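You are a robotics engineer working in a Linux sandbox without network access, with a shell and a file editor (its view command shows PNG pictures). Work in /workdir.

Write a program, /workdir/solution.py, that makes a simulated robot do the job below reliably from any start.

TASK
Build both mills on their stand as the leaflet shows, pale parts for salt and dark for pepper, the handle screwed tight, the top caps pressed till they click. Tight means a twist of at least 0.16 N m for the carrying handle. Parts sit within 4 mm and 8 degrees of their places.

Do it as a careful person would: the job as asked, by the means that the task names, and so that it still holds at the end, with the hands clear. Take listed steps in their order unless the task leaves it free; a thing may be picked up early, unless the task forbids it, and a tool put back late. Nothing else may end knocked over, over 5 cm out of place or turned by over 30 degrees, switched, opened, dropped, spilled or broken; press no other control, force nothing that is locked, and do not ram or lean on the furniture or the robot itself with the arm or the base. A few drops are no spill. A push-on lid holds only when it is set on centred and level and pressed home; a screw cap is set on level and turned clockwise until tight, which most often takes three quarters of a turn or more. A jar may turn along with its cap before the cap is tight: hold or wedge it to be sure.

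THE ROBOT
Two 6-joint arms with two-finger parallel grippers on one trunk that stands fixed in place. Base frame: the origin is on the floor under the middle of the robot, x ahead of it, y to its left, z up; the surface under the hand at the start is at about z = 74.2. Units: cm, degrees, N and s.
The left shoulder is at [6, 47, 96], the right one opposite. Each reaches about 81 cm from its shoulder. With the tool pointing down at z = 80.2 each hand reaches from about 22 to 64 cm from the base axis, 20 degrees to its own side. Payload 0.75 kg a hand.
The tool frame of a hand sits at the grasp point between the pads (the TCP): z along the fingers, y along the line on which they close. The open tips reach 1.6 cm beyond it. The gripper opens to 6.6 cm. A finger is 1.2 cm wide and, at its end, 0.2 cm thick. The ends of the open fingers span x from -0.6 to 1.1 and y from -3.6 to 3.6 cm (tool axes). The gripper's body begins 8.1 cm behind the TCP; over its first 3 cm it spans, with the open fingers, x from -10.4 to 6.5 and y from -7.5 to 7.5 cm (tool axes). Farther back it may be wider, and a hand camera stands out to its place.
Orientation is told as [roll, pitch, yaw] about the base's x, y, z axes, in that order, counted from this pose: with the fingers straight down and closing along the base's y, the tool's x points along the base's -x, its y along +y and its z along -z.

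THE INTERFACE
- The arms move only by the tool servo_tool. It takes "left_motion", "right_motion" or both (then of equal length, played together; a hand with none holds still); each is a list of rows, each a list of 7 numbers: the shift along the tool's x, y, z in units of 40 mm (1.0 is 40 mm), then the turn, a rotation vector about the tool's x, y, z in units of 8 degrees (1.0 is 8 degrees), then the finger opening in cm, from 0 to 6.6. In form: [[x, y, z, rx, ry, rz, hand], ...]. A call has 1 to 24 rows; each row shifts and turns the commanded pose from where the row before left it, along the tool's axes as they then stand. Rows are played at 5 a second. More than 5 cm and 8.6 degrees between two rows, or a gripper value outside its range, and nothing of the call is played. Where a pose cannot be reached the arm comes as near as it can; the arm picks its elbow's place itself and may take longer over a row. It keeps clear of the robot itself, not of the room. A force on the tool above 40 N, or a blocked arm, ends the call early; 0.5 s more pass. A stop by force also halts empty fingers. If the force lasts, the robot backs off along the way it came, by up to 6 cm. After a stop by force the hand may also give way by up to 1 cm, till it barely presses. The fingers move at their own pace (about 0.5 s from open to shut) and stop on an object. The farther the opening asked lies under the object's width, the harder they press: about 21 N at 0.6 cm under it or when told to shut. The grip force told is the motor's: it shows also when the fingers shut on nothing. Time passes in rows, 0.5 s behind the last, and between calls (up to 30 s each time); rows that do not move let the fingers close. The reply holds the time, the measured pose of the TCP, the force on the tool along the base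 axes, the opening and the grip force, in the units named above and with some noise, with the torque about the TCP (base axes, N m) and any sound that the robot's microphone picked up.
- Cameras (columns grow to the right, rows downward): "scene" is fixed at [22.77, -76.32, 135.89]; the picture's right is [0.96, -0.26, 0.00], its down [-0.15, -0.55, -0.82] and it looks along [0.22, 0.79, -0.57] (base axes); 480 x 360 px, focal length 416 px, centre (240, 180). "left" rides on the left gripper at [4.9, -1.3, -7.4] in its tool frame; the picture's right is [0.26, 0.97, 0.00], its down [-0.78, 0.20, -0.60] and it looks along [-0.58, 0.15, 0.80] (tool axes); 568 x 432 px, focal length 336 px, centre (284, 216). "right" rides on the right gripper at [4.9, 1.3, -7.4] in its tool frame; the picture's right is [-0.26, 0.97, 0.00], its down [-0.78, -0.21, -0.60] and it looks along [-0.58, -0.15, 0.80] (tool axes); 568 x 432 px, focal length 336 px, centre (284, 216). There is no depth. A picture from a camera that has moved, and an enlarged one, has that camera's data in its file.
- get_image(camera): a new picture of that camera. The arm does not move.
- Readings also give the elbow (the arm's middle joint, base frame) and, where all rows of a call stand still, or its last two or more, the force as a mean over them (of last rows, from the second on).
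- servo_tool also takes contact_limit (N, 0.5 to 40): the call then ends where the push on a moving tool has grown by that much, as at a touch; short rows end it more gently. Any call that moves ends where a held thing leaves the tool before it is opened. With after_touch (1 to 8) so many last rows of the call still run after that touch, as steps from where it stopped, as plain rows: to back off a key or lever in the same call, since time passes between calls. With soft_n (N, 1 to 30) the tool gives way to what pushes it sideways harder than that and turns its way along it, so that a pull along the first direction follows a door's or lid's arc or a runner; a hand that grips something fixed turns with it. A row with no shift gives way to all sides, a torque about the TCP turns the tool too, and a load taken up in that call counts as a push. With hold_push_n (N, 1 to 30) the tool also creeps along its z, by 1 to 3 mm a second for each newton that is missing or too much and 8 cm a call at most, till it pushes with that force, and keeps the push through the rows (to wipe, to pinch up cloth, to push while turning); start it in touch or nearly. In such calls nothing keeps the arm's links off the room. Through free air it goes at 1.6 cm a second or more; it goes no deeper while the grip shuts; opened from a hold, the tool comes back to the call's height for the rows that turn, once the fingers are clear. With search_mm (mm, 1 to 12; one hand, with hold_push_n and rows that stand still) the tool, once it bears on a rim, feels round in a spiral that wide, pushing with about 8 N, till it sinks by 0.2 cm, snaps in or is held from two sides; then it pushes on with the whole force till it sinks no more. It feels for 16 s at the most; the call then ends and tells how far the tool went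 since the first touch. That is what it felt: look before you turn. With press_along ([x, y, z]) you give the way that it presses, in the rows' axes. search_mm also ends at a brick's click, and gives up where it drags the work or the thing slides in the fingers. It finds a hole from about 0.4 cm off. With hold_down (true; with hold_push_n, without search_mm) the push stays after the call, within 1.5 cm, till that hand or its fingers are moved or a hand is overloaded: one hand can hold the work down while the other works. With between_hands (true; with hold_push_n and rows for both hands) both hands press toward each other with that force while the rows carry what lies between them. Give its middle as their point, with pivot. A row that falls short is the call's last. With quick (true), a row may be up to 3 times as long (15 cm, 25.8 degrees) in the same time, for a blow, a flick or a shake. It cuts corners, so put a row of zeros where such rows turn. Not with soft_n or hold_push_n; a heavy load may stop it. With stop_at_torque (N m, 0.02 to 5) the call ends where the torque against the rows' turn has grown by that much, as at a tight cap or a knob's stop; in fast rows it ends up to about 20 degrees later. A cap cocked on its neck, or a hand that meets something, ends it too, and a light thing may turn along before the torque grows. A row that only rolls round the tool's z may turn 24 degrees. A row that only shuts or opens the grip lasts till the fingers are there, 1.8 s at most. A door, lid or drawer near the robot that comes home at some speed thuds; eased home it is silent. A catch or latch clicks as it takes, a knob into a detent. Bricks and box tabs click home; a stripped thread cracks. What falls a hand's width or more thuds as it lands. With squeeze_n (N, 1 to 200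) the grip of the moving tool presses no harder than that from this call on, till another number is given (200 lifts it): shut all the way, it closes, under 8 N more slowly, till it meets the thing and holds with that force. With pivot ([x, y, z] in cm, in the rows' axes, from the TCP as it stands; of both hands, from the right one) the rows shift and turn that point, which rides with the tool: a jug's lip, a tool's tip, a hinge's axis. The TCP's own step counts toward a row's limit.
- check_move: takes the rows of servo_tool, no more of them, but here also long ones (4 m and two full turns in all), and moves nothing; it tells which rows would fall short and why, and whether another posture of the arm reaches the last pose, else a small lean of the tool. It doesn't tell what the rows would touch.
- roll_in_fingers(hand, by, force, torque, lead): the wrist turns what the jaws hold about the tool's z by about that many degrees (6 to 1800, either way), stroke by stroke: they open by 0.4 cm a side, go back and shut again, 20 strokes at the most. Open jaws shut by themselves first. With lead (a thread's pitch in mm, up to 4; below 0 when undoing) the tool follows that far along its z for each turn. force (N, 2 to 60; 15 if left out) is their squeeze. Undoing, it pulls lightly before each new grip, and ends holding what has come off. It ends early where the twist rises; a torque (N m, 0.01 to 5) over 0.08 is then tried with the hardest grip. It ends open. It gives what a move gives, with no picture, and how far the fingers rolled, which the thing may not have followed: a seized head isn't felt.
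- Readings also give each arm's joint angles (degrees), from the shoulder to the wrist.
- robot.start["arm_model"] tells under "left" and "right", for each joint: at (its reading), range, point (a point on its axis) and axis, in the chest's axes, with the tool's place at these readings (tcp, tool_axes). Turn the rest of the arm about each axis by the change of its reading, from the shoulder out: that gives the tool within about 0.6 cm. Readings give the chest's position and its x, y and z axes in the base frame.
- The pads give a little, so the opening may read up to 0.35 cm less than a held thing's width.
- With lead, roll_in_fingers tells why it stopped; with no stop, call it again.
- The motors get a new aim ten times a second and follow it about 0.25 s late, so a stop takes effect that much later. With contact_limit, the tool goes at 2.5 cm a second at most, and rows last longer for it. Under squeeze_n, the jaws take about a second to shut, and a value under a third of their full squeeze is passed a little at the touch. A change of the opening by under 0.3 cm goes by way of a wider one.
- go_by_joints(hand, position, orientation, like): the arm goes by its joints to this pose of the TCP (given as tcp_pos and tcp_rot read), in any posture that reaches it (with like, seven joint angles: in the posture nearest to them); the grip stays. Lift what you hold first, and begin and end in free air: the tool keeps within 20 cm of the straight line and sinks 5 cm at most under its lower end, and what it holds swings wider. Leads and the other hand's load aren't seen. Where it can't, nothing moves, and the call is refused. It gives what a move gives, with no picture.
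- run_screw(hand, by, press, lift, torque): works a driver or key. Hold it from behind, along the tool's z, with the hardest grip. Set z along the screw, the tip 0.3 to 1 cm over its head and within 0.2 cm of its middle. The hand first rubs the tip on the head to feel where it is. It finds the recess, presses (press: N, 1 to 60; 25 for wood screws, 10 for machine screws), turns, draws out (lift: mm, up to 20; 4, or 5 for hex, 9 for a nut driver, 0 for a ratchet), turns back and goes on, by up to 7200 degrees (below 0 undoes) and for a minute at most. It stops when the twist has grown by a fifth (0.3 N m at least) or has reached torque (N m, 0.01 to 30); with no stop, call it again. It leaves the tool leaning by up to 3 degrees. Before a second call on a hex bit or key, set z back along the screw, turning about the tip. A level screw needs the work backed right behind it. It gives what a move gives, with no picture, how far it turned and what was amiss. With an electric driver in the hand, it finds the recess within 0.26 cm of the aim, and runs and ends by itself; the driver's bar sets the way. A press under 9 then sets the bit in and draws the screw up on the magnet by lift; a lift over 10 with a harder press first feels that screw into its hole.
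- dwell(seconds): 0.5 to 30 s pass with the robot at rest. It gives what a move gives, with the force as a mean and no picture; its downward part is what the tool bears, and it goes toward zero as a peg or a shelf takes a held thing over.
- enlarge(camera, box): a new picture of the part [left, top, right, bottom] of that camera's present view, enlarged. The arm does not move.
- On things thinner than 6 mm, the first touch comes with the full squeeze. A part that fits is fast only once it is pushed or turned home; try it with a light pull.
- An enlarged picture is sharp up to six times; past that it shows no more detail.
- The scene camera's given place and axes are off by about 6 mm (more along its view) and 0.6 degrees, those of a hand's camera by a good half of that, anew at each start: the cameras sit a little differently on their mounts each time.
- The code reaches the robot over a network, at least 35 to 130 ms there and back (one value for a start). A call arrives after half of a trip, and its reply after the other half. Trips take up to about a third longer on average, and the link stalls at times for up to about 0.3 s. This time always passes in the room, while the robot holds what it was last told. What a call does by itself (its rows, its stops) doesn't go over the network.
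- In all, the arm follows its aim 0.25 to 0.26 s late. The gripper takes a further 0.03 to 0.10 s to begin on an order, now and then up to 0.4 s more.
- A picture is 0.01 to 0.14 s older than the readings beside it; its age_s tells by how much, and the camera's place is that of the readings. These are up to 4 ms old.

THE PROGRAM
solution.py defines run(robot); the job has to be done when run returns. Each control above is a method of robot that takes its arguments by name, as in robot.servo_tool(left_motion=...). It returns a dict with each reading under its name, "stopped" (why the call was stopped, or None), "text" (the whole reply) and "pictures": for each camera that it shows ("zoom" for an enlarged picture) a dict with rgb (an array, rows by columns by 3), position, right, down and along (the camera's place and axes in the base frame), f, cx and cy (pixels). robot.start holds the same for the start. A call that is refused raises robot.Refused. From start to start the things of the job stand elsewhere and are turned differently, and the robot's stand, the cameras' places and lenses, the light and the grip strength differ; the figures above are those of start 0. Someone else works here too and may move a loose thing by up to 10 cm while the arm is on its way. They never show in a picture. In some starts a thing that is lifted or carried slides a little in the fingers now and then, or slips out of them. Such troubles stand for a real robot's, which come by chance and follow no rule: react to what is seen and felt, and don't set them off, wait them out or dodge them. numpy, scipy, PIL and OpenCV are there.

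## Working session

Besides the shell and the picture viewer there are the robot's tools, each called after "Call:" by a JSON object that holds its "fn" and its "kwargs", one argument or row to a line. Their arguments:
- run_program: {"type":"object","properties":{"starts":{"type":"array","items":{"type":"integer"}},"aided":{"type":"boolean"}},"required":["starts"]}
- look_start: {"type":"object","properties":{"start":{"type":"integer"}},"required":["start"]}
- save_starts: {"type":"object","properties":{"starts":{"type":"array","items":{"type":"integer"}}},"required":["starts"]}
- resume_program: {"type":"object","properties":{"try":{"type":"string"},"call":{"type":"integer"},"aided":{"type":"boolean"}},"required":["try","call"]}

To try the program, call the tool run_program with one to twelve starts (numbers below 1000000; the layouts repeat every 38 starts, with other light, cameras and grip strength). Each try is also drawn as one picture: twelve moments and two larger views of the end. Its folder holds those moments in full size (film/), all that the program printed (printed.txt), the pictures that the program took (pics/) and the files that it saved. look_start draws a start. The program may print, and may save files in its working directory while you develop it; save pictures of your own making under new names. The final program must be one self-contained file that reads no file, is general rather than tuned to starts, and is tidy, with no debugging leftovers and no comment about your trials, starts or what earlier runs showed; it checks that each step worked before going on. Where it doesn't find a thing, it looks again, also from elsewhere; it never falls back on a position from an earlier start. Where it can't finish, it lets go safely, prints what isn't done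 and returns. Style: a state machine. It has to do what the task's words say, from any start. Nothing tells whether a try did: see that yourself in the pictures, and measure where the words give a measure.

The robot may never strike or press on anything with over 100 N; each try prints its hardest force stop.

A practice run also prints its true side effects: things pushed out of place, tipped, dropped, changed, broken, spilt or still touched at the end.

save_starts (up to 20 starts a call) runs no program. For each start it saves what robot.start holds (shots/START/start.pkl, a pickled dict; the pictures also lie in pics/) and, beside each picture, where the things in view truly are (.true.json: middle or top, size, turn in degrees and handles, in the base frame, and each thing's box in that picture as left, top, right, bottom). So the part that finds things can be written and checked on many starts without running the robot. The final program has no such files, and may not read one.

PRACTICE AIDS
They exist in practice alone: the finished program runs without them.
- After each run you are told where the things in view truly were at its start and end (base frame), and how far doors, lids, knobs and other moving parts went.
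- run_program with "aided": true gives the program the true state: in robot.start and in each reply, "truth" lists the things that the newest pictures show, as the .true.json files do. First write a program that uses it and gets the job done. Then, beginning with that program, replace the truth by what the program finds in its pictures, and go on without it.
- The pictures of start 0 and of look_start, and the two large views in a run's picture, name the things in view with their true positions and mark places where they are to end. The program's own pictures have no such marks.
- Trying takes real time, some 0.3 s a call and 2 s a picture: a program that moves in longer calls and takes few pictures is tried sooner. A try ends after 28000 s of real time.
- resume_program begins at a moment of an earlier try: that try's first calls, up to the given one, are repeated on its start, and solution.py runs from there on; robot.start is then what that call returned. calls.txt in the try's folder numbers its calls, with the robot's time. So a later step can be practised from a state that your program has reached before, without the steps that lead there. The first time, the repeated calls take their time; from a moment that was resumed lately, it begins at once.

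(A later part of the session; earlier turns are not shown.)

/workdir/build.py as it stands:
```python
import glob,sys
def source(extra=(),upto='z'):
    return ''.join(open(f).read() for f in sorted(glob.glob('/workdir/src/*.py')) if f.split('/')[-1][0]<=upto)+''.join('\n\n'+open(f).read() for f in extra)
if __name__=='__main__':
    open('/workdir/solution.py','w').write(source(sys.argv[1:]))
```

```bash
cd /workdir && wc -l src/*.py exp/debug.py build.py && cat src/a_base.py src/d_kin.py src/e_arm.py
```

```text
   73 src/a_base.py
  183 src/b_shapes.py
  335 src/c_vision.py
   67 src/d_kin.py
  287 src/e_arm.py
  151 src/f_plan.py
   98 src/g_find.py
  182 src/h_kit.py
  116 src/i_survey.py
  426 src/j_job.py
   85 exp/debug.py
    5 build.py
 2008 total
from collections import Counter, namedtuple
from copy import copy
from itertools import product

import cv2
import numpy as np
from scipy.spatial.distance import cdist
from scipy.spatial.transform import Rotation

UP = np.array([0.0, 0.0, 1.0])
TABLE = 74.15

norm = np.linalg.norm


class Trouble(Exception):
    """A step did not go as it should."""


def unit(v):
    return v / np.maximum(norm(v, axis=-1, keepdims=True), 1e-9)


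def turn(rotvec):
    return cv2.Rodrigues(np.asarray(rotvec, float))[0]


def rotvec(R):
    return Rotation.from_matrix(R).as_rotvec()


def turn_z(degrees):
    return turn(UP * np.radians(degrees))


def swing(a, b):
    """The shortest rotation vector that takes direction a to direction b."""
    axis = np.cross(a, b)
    return unit(axis) * np.arctan2(norm(axis), a @ b)


class Pose:
    """A rigid placement: rotation matrix R and origin p."""

    def __init__(self, p=(0, 0, 0), R=None):
        self.p = np.array(p, float)
        self.R = np.eye(3) if R is None else np.array(R, float)

    def __matmul__(self, other):
        return Pose(self.p + self.R @ other.p, self.R @ other.R)

    def inv(self):
        return Pose(-self.R.T @ self.p, self.R.T)

    def out(self, points):
        return np.asarray(points, float) @ self.R.T + self.p

    def into(self, points):
        return (np.asarray(points, float) - self.p) @ self.R

    def moved(self, step):
        """Shifted by step[:3] and turned about its origin by step[3:], in outer axes."""
        return Pose(self.p + step[:3], turn(step[3:]) @ self.R if len(step) > 3 else self.R)

    def minus(self, other):
        return np.r_[self.p - other.p, rotvec(self.R @ other.R.T)]

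    def towards(self, other, share):
        return self.moved(other.minus(self) * share)

    @property
    def axis(self):
        return self.R[:, 2]


# --------------------------------------------------------------------------------------
# The arm's kinematics
# --------------------------------------------------------------------------------------

DOWNWARD = np.diag([-1.0, 1.0, -1.0])


def turn_y(angle):
    c, s = np.cos(angle), np.sin(angle)
    return np.array([[c, 0, s], [0, 1, 0], [-s, 0, c]])


def leaning(heading, lean):
    """Tool axes with the jaws level and the fingers pointing `lean` degrees up from down, towards `heading`."""
    return turn_z(heading) @ turn_y(-np.radians(lean)) @ DOWNWARD


class Kinematics:
    """Waist, shoulder, elbow and a ball wrist; angles in radians, signed alike for both arms."""

    def __init__(self, model, chest):
        points, self.sign = np.array(model["point"]), np.sign(model["axis"][0][2])
        self.shoulder = points[1] + chest
        self.upper, self.fore = norm(points[3] - points[1]), norm(points[5] - points[3])
        self.hand = norm(model["tcp"] - points[5])
        self.crank = np.arccos((points[3] - points[1])[2] / self.upper) - np.radians(model["at"][1])
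        self.low, self.high = np.sort([self.angles(r) for r in np.array(model["range"]).T], axis=0)

    def angles(self, reading):
        return np.radians(np.delete(reading, 2)) * [self.sign, 1, 1, self.sign, 1, self.sign]

    def chain(self, q):
        """The tool's pose, and a point and the axis of each joint."""
        waist = turn(UP * q[0])
        elbow = self.shoulder + self.upper * waist @ turn_y(q[1] + self.crank)[:, 2]
        fore = waist @ turn_y(q[1] + q[2]) @ turn(UP * q[3])
        wrist = elbow + self.fore * fore[:, 2]
        R = fore @ turn_y(q[4]) @ turn(UP * q[5])
        points = np.array([self.shoulder, self.shoulder, elbow, wrist, wrist, wrist])
        axes = np.array([UP, waist[:, 1], waist[:, 1], fore[:, 2], fore[:, 1], R[:, 2]])
        return Pose(wrist + self.hand * R[:, 2], R), points, axes

    def pose(self, q):
        return self.chain(q)[0]

    def jacobian(self, q):
        tool, points, axes = self.chain(q)
        return np.c_[np.cross(axes, tool.p - points), axes].T

    def slack(self, pose):
        """How much farther the wrist could reach, in cm."""
        return self.upper + self.fore - norm(pose.p - self.hand * pose.axis - self.shoulder)

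    def solve(self, pose):
        """The joint angles for a pose, with the wrist bent the usual way; None if out of reach."""
        to_wrist = pose.p - self.hand * pose.axis - self.shoulder
        far = norm(to_wrist)
        if not 12 < far < self.upper + self.fore:
            return None
        bend = np.arccos((far ** 2 - self.upper ** 2 - self.fore ** 2) / (2 * self.upper * self.fore))
        rise = np.arccos(to_wrist[2] / far) - np.arcsin(self.fore * np.sin(bend) / far)
        q = np.array([np.arctan2(to_wrist[1], to_wrist[0]), rise - self.crank, bend + self.crank, 0, 0, 0])
        W = (turn(UP * q[0]) @ turn_y(q[1] + q[2])).T @ pose.R
        q[3:] = np.arctan2(W[1, 2], W[0, 2]), np.arccos(np.clip(W[2, 2], -1, 1)), np.arctan2(W[2, 1], -W[2, 0])
        return q


# --------------------------------------------------------------------------------------
# The robot: its shape, its soft joints and its cameras
# --------------------------------------------------------------------------------------

OPEN = 6.6


def frustum(front, back):
    """Corners of a body between two rectangles (z, x from, x to, y from, y to) in tool axes."""
    return np.array([(x, y, z) for z, x0, x1, y0, y1 in (front, back) for x in (x0, x1) for y in (y0, y1)])


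def filled(corners, largest):
    """Spheres (x, y, z, radius) that fill such a body."""
    spheres, length, depth = [], corners[0, 2] - corners[4, 2], 0.0
    while depth < length:
        low, high = (corners[i] + (corners[i + 4] - corners[i]) * depth / length for i in (0, 3))
        radius = np.clip((high - low)[:2].min() / 2, 0.15, largest)
        inset = np.clip(depth, 0.8 * radius, length - 0.8 * radius)
        xs, ys = (np.linspace(a + 0.8 * radius, b - 0.8 * radius, max(int(np.ceil((b - a) / (1.7 * radius) - 0.2)), 1))
                  for a, b in zip(low[:2], high[:2]))
        spheres += [(x, y, corners[0, 2] - inset, radius) for x in xs for y in ys]
        depth = inset + max(1.4 * radius, 0.4) if inset < length - 0.8 * radius else length
    return np.array(spheres)


def arm_gap(spheres, others):
    """The least distance between two sets of spheres."""
    return (cdist(spheres[:, :3], others[:, :3]) - spheres[:, 3:] - others[:, 3]).min()


def sight_line(focus, eye):
    steps = np.arange(3, norm(eye - focus), 1.5)[:, None]
    return np.c_[focus + steps * unit(eye - focus), 0 * steps]


FINGER = [frustum((1.6, -0.15, 1.0, 0.0, 0.22), (-4.6, -2.4, 2.4, 0.1, 2.8)),
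          frustum((-4.6, -2.9, 2.9, -0.1, 3.3), (-7.0, -3.0, 3.0, -0.1, 3.8))]
BODY = [frustum((-7.0, -3.7, 3.3, -7.8, 7.8), (-10.7, -4.2, 3.3, -7.8, 7.8)),
        frustum((-9.4, -11.5, -6.3, -2.9, 2.9), (-13.8, -11.5, -6.3, -2.9, 2.9)),
        frustum((-10.7, -6.3, -3.0, -1.6, 1.6), (-13.5, -6.3, -3.0, -1.6, 1.6)),
        frustum((-10.7, -3.3, 3.3, -3.3, 3.3), (-23.0, -3.3, 3.3, -3.3, 3.3))]
FINGER_SPHERES = np.vstack([filled(FINGER[0], 0.8), filled(FINGER[1], 1.2)])
BODY_SPHERES = np.vstack([filled(piece, size) for piece, size in zip(BODY, (1.3, 1.4, 1.4, 3.9))])
LINK_RADIUS, LENS_RADIUS = 4.0, 1.5
FINGERS, LINKS = 2 * len(FINGER_SPHERES), 14

FRICTION = np.radians([0.1, 0.95, 0.3, 0.06, 0.15, 0.02])
OFFSET_DOUBT = np.diag(np.radians([1.0, 1.0, 1.2, 3.0, 3.0, 3.0]) ** 2)
DRIFT_DOUBT = deviations(0.08, 0.08, 0.2, 0.2)
MOUNT_DOUBT = deviations(0.27, 0.38, 0.35, 0.35)


class Offsets:
    def __init__(self, angles):
        self.angles = angles

    def moved(self, step):
        return Offsets(self.angles + step)


class Joints(Frame):
    """The tool's pose from the joint readings q and their unknown offsets."""

    def __init__(self, kinematics, q):
        super().__init__(Offsets(np.zeros(6)))
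        self.kinematics, self.q = kinematics, q

    @property
    def pose(self):
        return self.kinematics.pose(self.q + self.local.angles)

    def twists(self):
        _, points, axes = self.kinematics.chain(self.q + self.local.angles)
        return np.c_[np.cross(points, axes), axes].T


def camera_pose(data):
    u, _, v = np.linalg.svd(np.c_[data["right"], data["down"], data["along"]])
    return Pose(data["position"], u @ v)


class Arm:
    """One arm. Postures are true joint angles; `aim` is what its motors were last told."""

    def __init__(self, side, start, belief):
        self.side, self.belief, self.sign = side, belief, 1 if side == "left" else -1
        self.kinematics = Kinematics(start["arm_model"][side], np.array(start["chest position"]))
        self.joints = Joints(self.kinematics, self.kinematics.angles(start[side + "_joint angles"]))
        self.tool = Frame(parent=self.joints)
        self.opening, self.held, self.held_width = OPEN, None, 0.0
        belief.loosen(self.joints, OFFSET_DOUBT)
        belief.loosen(self.tool, DRIFT_DOUBT)
        self.read(start)
        self.aim = self.joints.q.copy()
        self.camera = Frame(self.tool.pose.inv() @ camera_pose(start["pictures"][side]), self.tool)
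        belief.loosen(self.camera, MOUNT_DOUBT)

    def read(self, reply):
        q = self.kinematics.angles(reply[self.side + "_joint angles"])
        q += np.linalg.pinv(self.kinematics.jacobian(q)[:3]) @ (reply[self.side + "_tcp_pos"] - self.kinematics.pose(q).p)
        keep = np.exp(-max(norm(q - self.joints.q) - 0.005, 0) / 0.8)
        self.tool.local = Pose().towards(self.tool.local, keep)
        self.belief.loosen(self.tool, DRIFT_DOUBT * (1 - keep ** 2), keep)
        self.joints.q, self.width = q, reply[self.side + "_width"]

    def holds(self):
        return self.held is not None and self.width > 0.6 * self.held_width

    @property
    def posture(self):
        return self.joints.q + self.joints.local.angles

    def posture_for(self, pose, margin=9.0):
        """The posture that puts the tool at a pose, or None if it is within `margin` degrees of a limit or a straight joint."""
        q = self.kinematics.solve(pose @ self.tool.local.inv())
        if q is None:
            return None
        read = np.degrees(q - self.joints.local.angles)
        room = np.r_[read - np.degrees(self.kinematics.low), (np.degrees(self.kinematics.high) - read) * [1, 3, 1, 1, 1, 1],
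                     read[4], read[2] - 17, (170 - abs(read[3])) / 2]
        return q if room.min() > margin else None

    def spheres(self, q=None, width=None):
        """The room that the arm takes: finger spheres first."""
        tool, points, _ = self.kinematics.chain(self.posture if q is None else q)
        finger = FINGER_SPHERES + [0, (self.width if width is None else width) / 2, 0, 0]
        lens = np.r_[self.camera.local.p + [0.3, 0, -0.8], LENS_RADIUS]
        hand = np.vstack([finger, finger * [1, -1, 1, 1], lens, BODY_SPHERES])
        hand[:, :3] = (tool @ self.tool.local).out(hand[:, :3])
        links = np.vstack([np.linspace(points[i], points[i + 1], LINKS // 2 + 1)[1:] for i in (1, 2)])
        return np.vstack([hand, np.c_[links, np.full(len(links), LINK_RADIUS)]])

    def load(self, q):
        """The room that the held thing takes."""
        return self.held.spheres(self.kinematics.pose(q) @ self.tool.local @ self.held.local) if self.held else np.zeros((0, 4))

    def cover(self, picture):
        """Mark where this arm is in a picture's way."""
        tool, points, _ = self.kinematics.chain(self.posture)
        own = picture.camera is self.camera
        doubt = np.sqrt(np.trace(self.belief.spread(self.tool, picture.camera, tool.p)) / 3)
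        pieces = [(piece + [0, self.width / 2, 0]) * [1, side, 1] for piece in FINGER for side in (1, -1)]
        if not own:
            pieces += BODY + [frustum((1.2, -1.2, 1.2, -1.2, 1.2), (-1.2, -1.2, 1.2, -1.2, 1.2)) + self.camera.local.p + [0.3, 0, -0.8]]
            box = frustum((1, -1, 1, -1, 1), (-1, -1, 1, -1, 1)) * LINK_RADIUS * 0.75
            for i in (1, 2):
                picture.cover(np.vstack([points[i] + box, points[i + 1] + box]), 0)
        for piece in pieces:
            picture.cover(self.tool.pose.out(piece), 0.03 + min(doubt, 0.5))

    def sag(self, q):
        """How far the shoulder's aim must lie above its reading to carry the arm."""
        reach = norm((self.kinematics.pose(q).p - self.kinematics.shoulder)[:2])
        return np.radians([0, -0.026 * (reach - 33), 0, 0, 0, 0])

    def rows(self, postures):
        """Rows that lead through the postures, each joint aimed past its friction."""
        last, rows = self.joints.q, []
        lag = self.aim - last - self.sag(last)
        command = self.kinematics.pose(self.aim)
        self.sliding = np.zeros(6)
        for q in np.array(postures) - self.joints.local.angles:
            way, urge = np.sign(q - last), np.minimum(np.abs(q - last) / np.radians(0.06), 1)
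            lag = lag + urge * (way * np.clip(way * lag, FRICTION, FRICTION + np.radians(0.8)) - lag)
            self.sliding = np.where(urge == 1, way, self.sliding)
            self.aim, last = q + self.sag(q) + lag, q
            target = self.kinematics.pose(self.aim)
            count = int(max(norm(target.p - command.p) / 4.6, np.degrees(norm(target.minus(command)[3:])) / 8)) + 1
            for k in range(count):
                step = command.towards(target, 1 / (count - k))
                rows.append([*(command.into(step.p) / 4).tolist(), *(np.degrees(rotvec(command.R.T @ step.R)) / 8).tolist(), self.opening])
                command = step
        return rows

    def anchor(self, before):
        """A joint that has just slid trails its aim by its friction: keep the reckoned aim in step with that."""
        q = self.joints.q
        slid = (q - before) * self.sliding > np.radians(0.2)
        trust = min(0.3 + 2 * norm(q - before), 0.7)
        self.aim = self.aim + trust * slid * (q + self.sag(q) + self.sliding * FRICTION - self.aim)


def eased(start, end, pace, arm):
    """Postures from one to another, about `pace` cm apart at the tool."""
    a, b = arm.kinematics.pose(start), arm.kinematics.pose(end)
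    size = max(norm(b.p - a.p), np.degrees(norm(b.minus(a)[3:])) / 2.2, np.degrees(np.abs(end - start).max()) / 4)
    count = int(size / pace) + 1
    share = np.linspace(0, 1, count + 1 + (count > 2))[1:, None]
    return list(start + (end - start) * (share + (3 * share ** 2 - 2 * share ** 3 - share) * 0.4))


class Rig:
    """The robot as a whole, and what is believed about it."""

    def __init__(self, robot):
        self.robot, self.belief = robot, Belief()
        self.arms = [Arm(side, robot.start, self.belief) for side in ("left", "right")]
        self.scene = Frame(camera_pose(robot.start["pictures"]["scene"]))
        self.belief.loosen(self.scene, deviations(0.7, 0.7, 0.6, 0.6))
        self.cameras = {self.scene: "scene", **{arm.camera: arm.side for arm in self.arms}}
        self.lenses, self.reply, self.heard = robot.start["pictures"], robot.start, ""

    def call(self, control, **arguments):
        try:
            reply = getattr(self.robot, control)(**arguments)
        except self.robot.Refused as refusal:
            raise Trouble(f"{control} was refused: {refusal}") from refusal
        self.heard += str(reply.get("heard") or "")
        return reply

    def other(self, arm):
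        return self.arms[arm is self.arms[0]]

    def note(self, reply):
        self.reply = reply
        for arm in self.arms:
            arm.read(reply)
        return reply

    def rest(self, seconds=0.5):
        return self.note(self.call("dwell", seconds=seconds))

    def play(self, arm, postures, touching=False):
        """Move an arm through postures."""
        before, rows = arm.joints.q, arm.rows(postures)
        for chunk in np.array_split(rows, (len(rows) + 23) // 24):
            self.servo(arm, chunk.tolist())
        if not touching:
            arm.anchor(before)

    def servo(self, arm, rows):
        stopped = self.note(self.call("servo_tool", **{arm.side + "_motion": rows}))["stopped"]
        if stopped:
            arm.aim = arm.joints.q.copy()
            if "left the tool" in stopped:
                arm.held_width = np.inf
            raise Trouble(stopped)
        if arm.held and not arm.holds():
            raise Trouble(f"the {arm.held.kind} slipped out")

    def grip(self, arm, opening):
        arm.opening = float(opening)
        self.servo(arm, [[0.0] * 6 + [arm.opening]] * 3)

    def settle(self, arm, goal, point=np.zeros(3), across=0.1, height=0.2, tries=5):
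        """Nudge the tool till a point of it lies within these distances of where `goal` puts it."""
        for attempt in range(tries + 1):
            tool = arm.tool.pose
            miss = np.r_[goal.out(point) - tool.out(point), goal.minus(tool)[3:]]
            done = norm(miss[:2]) < across and abs(miss[2]) < height and np.degrees(norm(miss[3:5])) < 1.0
            if done or attempt == tries:
                return done
            twists = arm.joints.twists()
            moves = np.vstack([twists[:3] + np.cross(twists[3:].T, tool.out(point)).T, twists[3:]])
            care = 1 / np.r_[across, across, height, np.radians([1.0, 1.0, 3.0])]
            reluctance = np.diag(1 / np.radians([2.0, 0.7, 1.2, 6.0, 3.0, 6.0]))
            step = np.linalg.lstsq(np.vstack([moves * care[:, None], reluctance]), np.r_[miss * care, np.zeros(6)], rcond=None)[0]
            self.play(arm, [arm.posture + step / 2, arm.posture + step])

    def sees(self, camera, point):
        """Whether a point lies in a camera's field, with no other arm in between."""
        lens, q = self.lenses[self.cameras[camera]], camera.pose.into(point)
        sight = sight_line(point, camera.pose.p)
        return (np.abs(q[:2]) * lens["f"] < 0.9 * q[2] * np.array([lens["cx"], lens["cy"]])).all() and all(
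            arm_gap(sight, arm.spheres()[FINGERS:]) > 0 for arm in self.arms if arm.camera is not camera)

    def look(self, camera, focus=None, size=0.0):
        """A new picture; with a focus, enlarged to show about `size` cm to each side of that point."""
        name = self.cameras[camera]
        whole = self.lenses[name]
        frame = np.array(np.shape(whole["rgb"])[1::-1])
        half = frame / 2
        if focus is not None:
            q = camera.pose.into(focus)
            half = half * np.clip(size * whole["f"] / q[2] / half[1], 1 / 6, 1)
        if half[0] > 0.45 * frame[0]:
            data = self.call("get_image", camera=name)["pictures"][name]
        else:
            middle = np.clip(np.array([whole["cx"], whole["cy"]]) + whole["f"] * q[:2] / q[2], half, frame - half)
            data = self.call("enlarge", camera=name, box=np.r_[middle - half, middle + half].tolist())["pictures"]["zoom"]
        picture = Picture(data, camera, self.reply)
        for arm in self.arms:
            arm.cover(picture)
        return picture
```

```bash
cd /workdir && cat src/b_shapes.py src/f_plan.py
```

```text
# --------------------------------------------------------------------------------------
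# Shapes of the kit's parts, in cm
# --------------------------------------------------------------------------------------

class Lathe:
    """A turned surface. Its profile (radius, height, is it a sharp edge) has the solid on its left."""

    def __init__(self, profile, at=(0, 0, 0), opaque=True):
        profile = np.array(profile, float)
        self.r, self.z, self.sharp = profile[:, 0], profile[:, 1], profile[:, 2] > 0
        self.at, self.opaque = np.array(at, float), opaque
        self.normal = unit(np.c_[np.diff(self.z), -np.diff(self.r)])

    def edges(self, eye, step):
        """Points and tangents of the creases and outlines that face the eye."""
        eye = eye - self.at
        far, bearing = np.hypot(eye[0], eye[1]), np.arctan2(eye[1], eye[0])
        points, tangents = [], []
        for i, (r, z) in enumerate(zip(self.r, self.z)):
            if r < 0.05:
                continue
            count = int(np.clip(2 * np.pi * r / step, 10, 72))
            a = (np.arange(count) + 0.5) * 2 * np.pi / count
            sides = self.normal[max(i - 1, 0):i + 1]
            facing = sides[:, :1] * (far * np.cos(a) - r) + sides[:, 1:] * (eye[2] - z) > 0
            keep = facing.any(0) & (self.sharp[i] | ~facing.all(0))
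            if not self.opaque and self.sharp[i]:
                keep[:] = True
            a = a[keep] + bearing
            points.append(np.c_[r * np.cos(a), r * np.sin(a), np.full(len(a), z)])
            tangents.append(np.c_[-np.sin(a), np.cos(a), np.zeros(len(a))])
        for i, (nr, nz) in enumerate(self.normal):
            cosine = (self.r[i] - nz * (eye[2] - self.z[i]) / nr) / far if nr > 0.05 else 2
            if abs(cosine) >= 1:
                continue
            dr, dz = self.r[i + 1] - self.r[i], self.z[i + 1] - self.z[i]
            count = int(np.clip(round(np.hypot(dr, dz) / step), 0, 40))
            t = (np.arange(count) + 0.5) / max(count, 1)
            for a in (bearing + np.arccos(cosine), bearing - np.arccos(cosine)):
                r = self.r[i] + dr * t
                points.append(np.c_[r * np.cos(a), r * np.sin(a), self.z[i] + dz * t])
                tangents.append(np.tile([dr * np.cos(a), dr * np.sin(a), dz], (count, 1)))
        return np.vstack(points) + self.at, np.vstack(tangents)

    def hides(self, points, eye):
        if not self.opaque:
            return np.zeros(len(points), bool)
        p, d = points - self.at, unit(eye - points)
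        reach = norm(eye - points, axis=1)[:, None]
        r0, z0 = self.r[:-1] - 0.02 * self.normal[:, 0], self.z[:-1] - 0.02 * self.normal[:, 1]
        dr, dz = np.diff(self.r), np.diff(self.z)
        dz = np.where(np.abs(dz) < 1e-3, 1e-3, dz)
        slope = dr / dz
        r_here, r_rate = r0 + slope * (p[:, 2:] - z0), slope * d[:, 2:]
        a = (d[:, :2] ** 2).sum(1)[:, None] - r_rate ** 2 + 1e-12
        b = (d[:, :2] * p[:, :2]).sum(1)[:, None] - r_here * r_rate
        c = (p[:, :2] ** 2).sum(1)[:, None] - r_here ** 2
        root = b * b - a * c
        hit = np.zeros(root.shape, bool)
        for sign in (-1, 1):
            t = (-b + sign * np.sqrt(np.maximum(root, 0))) / a
            share = (p[:, 2:] + t * d[:, 2:] - z0) / dz
            hit |= (root > 0) & (t > 0.12) & (t < reach) & (share > 0) & (share < 1)
        return hit.any(1)


class Block:
    """A box with round pockets (x, y, radius) in its top."""

    def __init__(self, low, high, pockets=()):
        self.low, self.high, self.pockets = np.array(low, float), np.array(high, float), pockets

    def edges(self, eye, step):
        points, tangents = [np.zeros((0, 3))], [np.zeros((0, 3))]
        ends = np.array([self.low, self.high])
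        facing = np.array([eye < self.low, eye > self.high])
        for k in range(3):
            i, j = (k + 1) % 3, (k + 2) % 3
            count = int(min((self.high[k] - self.low[k]) / step, 40))
            for a, b in np.ndindex(2, 2):
                on_floor = (i == 2 and a == 0) or (j == 2 and b == 0)
                if count and (facing[a, i] or facing[b, j]) and not on_floor:
                    line = np.empty((count, 3))
                    line[:, i], line[:, j] = ends[a, i], ends[b, j]
                    line[:, k] = np.linspace(self.low[k], self.high[k], count + 2)[1:-1]
                    points.append(line)
                    tangents.append(np.tile(np.eye(3)[k], (count, 1)))
        return np.vstack(points), np.vstack(tangents)

    def hides(self, points, eye):
        d = eye - points + 1e-9
        t0, t1 = (self.low + 0.04 - points) / d, (self.high - 0.04 - points) / d
        enter, leave = np.minimum(t0, t1).max(1), np.maximum(t0, t1).min(1)
        hit = (enter < leave) & (leave > 0) & (enter < 1) & (self.high[2] - self.low[2] > 0.1)
        at_top = points + d * (self.high[2] - points[:, 2:]) / d[:, 2:]
        for x, y, radius in self.pockets:
            hit &= np.hypot(at_top[:, 0] - x, at_top[:, 1] - y) > radius + 0.02
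        return hit


class Wires:
    """Straight edges that hide nothing."""

    def __init__(self, ends):
        self.ends = np.array(ends, float)

    def edges(self, eye, step):
        lines = [np.linspace(a, b, int(norm(b - a) / step) + 3)[1:-1] for a, b in self.ends]
        return np.vstack(lines), np.vstack([np.tile(line[-1] - line[0], (len(line), 1)) for line in lines])

    def hides(self, points, eye):
        return np.zeros(len(points), bool)


class Shape:
    """What a thing looks like (pieces) and the room it takes (bulk: radius, from, to, and for slabs half x, half y)."""

    def __init__(self, pieces, bulk, clarity=1.0):
        self.pieces, self.bulk, self.clarity = pieces, np.array([(*b, 0, 0)[:5] for b in bulk], float), clarity
        self.radius, self.height = (self.bulk[:, 0] + norm(self.bulk[:, 3:], axis=1)).max(), self.bulk[:, 2].max()

    def distance(self, points):
        radius, bottom, top = self.bulk[:, :3].T
        out = norm(np.maximum(np.abs(points[:, None, :2]) - self.bulk[:, 3:], 0), axis=2) - radius
        over = np.maximum(bottom - points[:, 2:], points[:, 2:] - top)
        return (np.hypot(np.maximum(out, 0), np.maximum(over, 0)) + np.minimum(np.maximum(out, over), 0)).min(1)

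    def width_at(self, height):
        return 2 * max(radius for radius, bottom, top in self.bulk[:, :3] if bottom <= height <= top)

    def spheres(self):
        return np.array([(0, 0, z, radius) for radius, bottom, top in self.bulk[:, :3]
                         for z in np.linspace(bottom, top, int((top - bottom) / max(radius, 1)) + 3)[1:-1]])

    def edges(self, eye, step):
        found = [piece.edges(eye, step) for piece in self.pieces]
        return np.vstack([f[0] for f in found]), np.vstack([f[1] for f in found])

    def hides(self, points, eye):
        return np.any([piece.hides(points, eye) for piece in self.pieces], axis=0)


def turned(profile, bulk, opaque=True):
    return Shape([Lathe(profile, opaque=opaque)], bulk, 1.0 if opaque else 0.75)


def pocketed(length, width, top, floor, pockets):
    return [Block((-length / 2, -width / 2, 0), (length / 2, width / 2, top), pockets)] + [
        Lathe([(r + 1, top, 0), (r, top, 1), (r, floor, 1), (0, floor, 0)], (x, y, 0), False) for x, y, r in pockets]


STAND_TOP, SEAT_FLOOR, SEAT_X, SEAT_Y = 2.4, 1.65, 7.5, 0.85
RACK_TOP, RACK_FLOOR, RACK_PITCH = 1.8, 0.6, 6.0

SHAPES = {
    "foot": turned([(0, 0, 0), (2.5, 0, 0), (2.6, 0.15, 0), (2.6, 1.8, 1), (2.42, 1.8, 1), (2.3, 1.68, 1), (2.3, 0.4, 0),
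                    (1.6, 0.4, 0), (1.6, 1.3, 1), (1.48, 1.3, 0), (1.4, 1.2, 1), (1.4, 0.4, 0), (0, 0.4, 0)], [(2.6, 0, 1.8)]),
    "spindle": turned([(0, 0, 0), (1.3, 0, 0), (1.3, 1.0, 0), (0.78, 2.4, 1), (0.3, 2.4, 0), (0.3, 13.45, 0),
                       (0.18, 13.6, 0), (0, 13.6, 0)], [(1.3, 0, 2.4), (0.3, 2.4, 13.6)]),
    "spring": turned([(0.55, 0, 0), (0.68, 0, 0), (0.68, 1.96, 1), (0.55, 1.96, 1), (0.55, 0, 0)], [(0.7, 0, 2.0)]),
    "ring": turned([(1.75, 0, 0), (2.2, 0, 0), (2.2, 2.65, 1), (2.05, 2.8, 0), (1.75, 2.8, 1), (1.75, 0, 0)],
                   [(2.2, 0, 2.8)]),
    "barrel": turned([(2.35, 0, 1), (2.6, 0, 1), (2.6, 7.0, 1), (2.35, 7.0, 1), (2.35, 0, 0)], [(2.6, 0, 7.0)], False),
    "collar": turned([(0.4, 0, 0), (2.2, 0, 0), (2.2, 0.6, 0), (2.6, 0.6, 0), (2.6, 1.58, 1), (0.4, 1.6, 1), (0.4, 0, 0)],
                     [(2.6, 0, 1.6)]),
    "head": turned([(0.4, 0, 0), (2.3, 0, 0), (2.6, 0.5, 0), (2.7, 1.2, 0), (2.7, 1.9, 0), (2.4, 2.7, 0), (1.8, 3.2, 0),
                    (0.4, 3.2, 1), (0.4, 0, 0)], [(2.7, 0, 3.2)]),
    "cap": turned([(0, 0, 0), (0.85, 0, 0), (0.85, 1.3, 1), (0.5, 1.7, 1), (0, 1.7, 0)], [(0.85, 0, 1.7)]),
    "handle": turned([(0, 0, 0), (1.4, 0, 0), (1.4, 1.5, 1), (1.1, 1.8, 1), (0.45, 1.8, 0), (0.45, 13.5, 0), (1.1, 13.5, 0),
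                      (1.5, 13.9, 0), (1.5, 16.1, 1), (1.1, 16.5, 0), (0, 16.5, 0)],
                     [(1.4, 0, 1.8), (0.45, 1.8, 13.5), (1.5, 13.5, 16.5)]),
    "stand": Shape(pocketed(22.4, 9.5, STAND_TOP, SEAT_FLOOR, [(x, SEAT_Y, 2.73) for x in (-SEAT_X, SEAT_X)])
                   + [Block((x - 3.05, -4.25, STAND_TOP), (x + 3.05, -2.45, STAND_TOP + 0.03)) for x in (-SEAT_X, SEAT_X)]
                   + [Lathe([(0.4, STAND_TOP, 0), (0.4, 3.8, 0), (0.28, 4.0, 1), (0, 4.0, 0)], at=(0, SEAT_Y, 0))],
                   [(0.3, 0, STAND_TOP, 10.9, 4.45), (1.25, STAND_TOP, 4.0)]),
    "rack": Shape(pocketed(17.0, 4.4, RACK_TOP, RACK_FLOOR, [(k * RACK_PITCH, 0, 1.45) for k in (-1, 0, 1)]),
                  [(0.3, 0, RACK_TOP, 8.2, 1.9)]),
    "open fingers": Shape([Wires([np.array(line) * [1, side, 1] for side in (-1, 1) for line in (
        [(0.84, 3.54, 1.6), (1.49, 4.81, -1.5)], [(-0.14, 3.3, 1.6), (-1.56, 3.68, -2.5)],
        [(0.95, 3.3, 1.6), (-0.1, 3.3, 1.6)])])], [(5.0, 0, 1.0)]),
}


# --------------------------------------------------------------------------------------
# Planning grips and ways
# --------------------------------------------------------------------------------------

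FINGERTIP, PAD = np.array([1.0, 0.0, 1.6]), np.array([0.3, 0.0, -0.6])
TALLEST = 17.3


class Surroundings:
    """Strange things may stand round the kit: only the room over a slope that rises from its rim counts as free."""

    OUTWARD = np.array([turn_z(degrees)[:2, 0] for degrees in range(-90, 91, 15)])
    RIMS = (4.5, 8.0, 12.0)

    def __init__(self, places=()):
        self.places, self.rim = np.reshape(places, (-1, 2)), self.RIMS[0]

    def distance(self, points):
        height = points[:, 2] - TABLE
        if not len(self.places):
            return height - TALLEST
        beyond = (points[:, :2] @ self.OUTWARD.T - (self.places @ self.OUTWARD.T).max(0)).max(1) - self.rim
        return np.max([0.6 * height - 0.8 * beyond, height - 13, self.places[:, 0].min() - 3 - points[:, 0]], axis=0)


def gaps(spheres, things):
    """How far each sphere stays from the things and the table."""
    flat = spheres.reshape(-1, 4)
    distance = flat[:, 2] - TABLE
    near = distance - flat[:, 3] < TALLEST + 7
    distance[near] = np.min([distance[near]] + [thing.distance(flat[near, :3]) for thing in things], axis=0)
    return (distance - flat[:, 3]).reshape(spheres.shape[:-1])


def bearing(vector):
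    return np.degrees(np.arctan2(vector[1], vector[0]))


def lifted(pose, height):
    return pose.moved(UP * height)


def backed(pose, distance):
    return pose.moved(-distance * pose.axis)


def hold(lean, contact, height, depth):
    """The tool in a part's frame: its point `contact` is `height` above the part's base and `depth` beyond its axis."""
    R = leaning(0, lean)
    return Pose(np.array([depth, 0, height]) - R @ contact, R)


def awkwardness(postures, arm):
    """What speaks against working finely in these postures."""
    read = np.degrees(np.array(postures) - arm.joints.local.angles)
    return (np.maximum(20 - read[:, 4].min(), 0) / 8) ** 2 + (np.maximum(45 - read[:, 2].min(), 0) / 12) ** 2 \
        + (np.maximum(read[:, 1].max() - 60, 0) / 7) ** 2 + (np.abs(read[:, 3]).max() / 130) ** 2


def rate(arm, poses, things, touched, width):
    """The cost of taking the tool through poses, where the fingers may come close to `touched`; inf if it cannot."""
    postures = []
    for pose in poses:
        postures.append(arm.posture_for(pose))
        if postures[-1] is None:
            return np.inf
    spheres = np.array([arm.spheres(q, width) for q in postures])
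    body = gaps(spheres[:, FINGERS:], things).min()
    if body < 0.35:
        return np.inf
    fingers = gaps(spheres[:, :FINGERS], [thing for thing in things if thing not in touched]).min()
    if fingers < 0.1:
        return np.inf
    return awkwardness(postures, arm) + 1.5 * max(2.2 - body, 0) ** 2 + 2 * max(0.8 - fingers, 0) ** 2


def best_turn(arm, base, poses_at, things, touched, width):
    """The cheapest way to stand round a thing's axis: its cost, and the thing's frame turned that way."""
    ahead = bearing(base.R.T @ (0.3 * unit(base.p - arm.kinematics.shoulder) - UP))
    best = (np.inf, base)
    for change in sorted(range(-100, 101, 10), key=abs):
        frame, cost = base @ Pose(R=turn_z(ahead + change)), (change / 70) ** 2
        if cost < best[0]:
            best = min(best, (cost + rate(arm, poses_at(frame), things, touched, width), frame), key=lambda pair: pair[0])
    return best


def sweep(arm, point, grip, things, width):
    """The widest range of headings through which the tool can turn a thing that stands at a point."""
    headings = bearing(point - arm.kinematics.shoulder) + np.arange(-55, 56, 5)
    free = np.array([h for h in headings if rate(arm, [Pose(point + UP * z, turn_z(h)) @ grip for z in (0, 4)], things, [], width) < 2.5])
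    widest = max(np.split(free, np.flatnonzero(np.diff(free) > 6) + 1), key=len)
    return (widest[0], widest[-1]) if len(widest) else (0.0, 0.0)


def postures_for(arm, poses):
    postures = [arm.posture_for(pose, 1.0) for pose in poses]
    if any(q is None for q in postures):
        raise Trouble(f"a move is out of the {arm.side} arm's reach")
    return postures


def line(arm, goal, pace=0.8):
    """Postures along the straight way to a pose."""
    start = arm.tool.pose
    count = int(max(norm(goal.p - start.p), np.degrees(norm(goal.minus(start)[3:])) / 3) / pace) + 1
    return postures_for(arm, [start.towards(goal, (k + 1) / count) for k in range(count)])


def raised(arm, q, height):
    """The posture with the tool lifted to a height, drawn in and leaned as far as that takes."""
    pose = arm.kinematics.pose(q)
    if pose.p[2] >= height:
        return q
    inward = unit((arm.kinematics.shoulder - pose.p) * [1, 1, 0])
    for pull, dip in sorted(product(range(0, 16, 2), (0, 10, 20, 30)), key=lambda pair: pair[0] + 0.3 * pair[1]):
        step = np.r_[UP * (height - pose.p[2]) + pull * inward, np.radians(dip) * np.cross(inward, UP)]
        higher = arm.posture_for(pose.moved(step), 5.0)
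        if higher is not None:
            return higher
    return q


def route(arm, goal, things, other, pace=2.6):
    """Postures to the goal on the lowest way that keeps clear; None if there is none."""
    start, best = arm.posture, (-0.9, None)
    width = max(arm.width, arm.opening)
    lowest = min(arm.kinematics.pose(q).p[2] for q in (start, goal))
    for height in np.arange(lowest, TABLE + 48, 3.0):
        stops = [start, raised(arm, start, height), raised(arm, goal, height), goal]
        legs = [(a, b) for a, b in zip(stops, stops[1:]) if a is not b]
        fine = [start] + [q for a, b in legs for q in eased(a, b, 1.5, arm)]
        spheres = np.array([np.vstack([arm.spheres(q, width), arm.load(q)]) for q in fine])
        clear = np.minimum(gaps(spheres, things).min(1), [arm_gap(s, other) - 2 for s in spheres])
        gone = np.r_[0, np.cumsum(norm(np.diff(spheres[:, 0, :3], axis=0), axis=1))]
        wanted = np.minimum(np.minimum(clear[0] + 0.15 * gone, clear[-1] + 0.15 * (gone[-1] - gone)) - 0.3, 2.0)
        spare = (clear - wanted).min()
        if spare > best[0] and clear.min() > min(clear[0], clear[-1], 0.9) - 0.3:
            best = (spare, [q for a, b in legs for q in eased(a, b, pace, arm) + [b]][:-1])
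        if spare >= 0:
            break
    return best[1]


def viewing(arm, focus, heading, slope, distance):
    """The tool's pose that has the hand's camera look down at a point, clear of the fingers."""
    R = leaning(heading - 9 * arm.sign * np.cos(np.radians(slope)), 64 - slope)
    sight = turn_z(heading) @ [np.cos(np.radians(slope)), 0, -np.sin(np.radians(slope))]
    return Pose(focus - distance * sight - R @ arm.camera.local.p, R)
```

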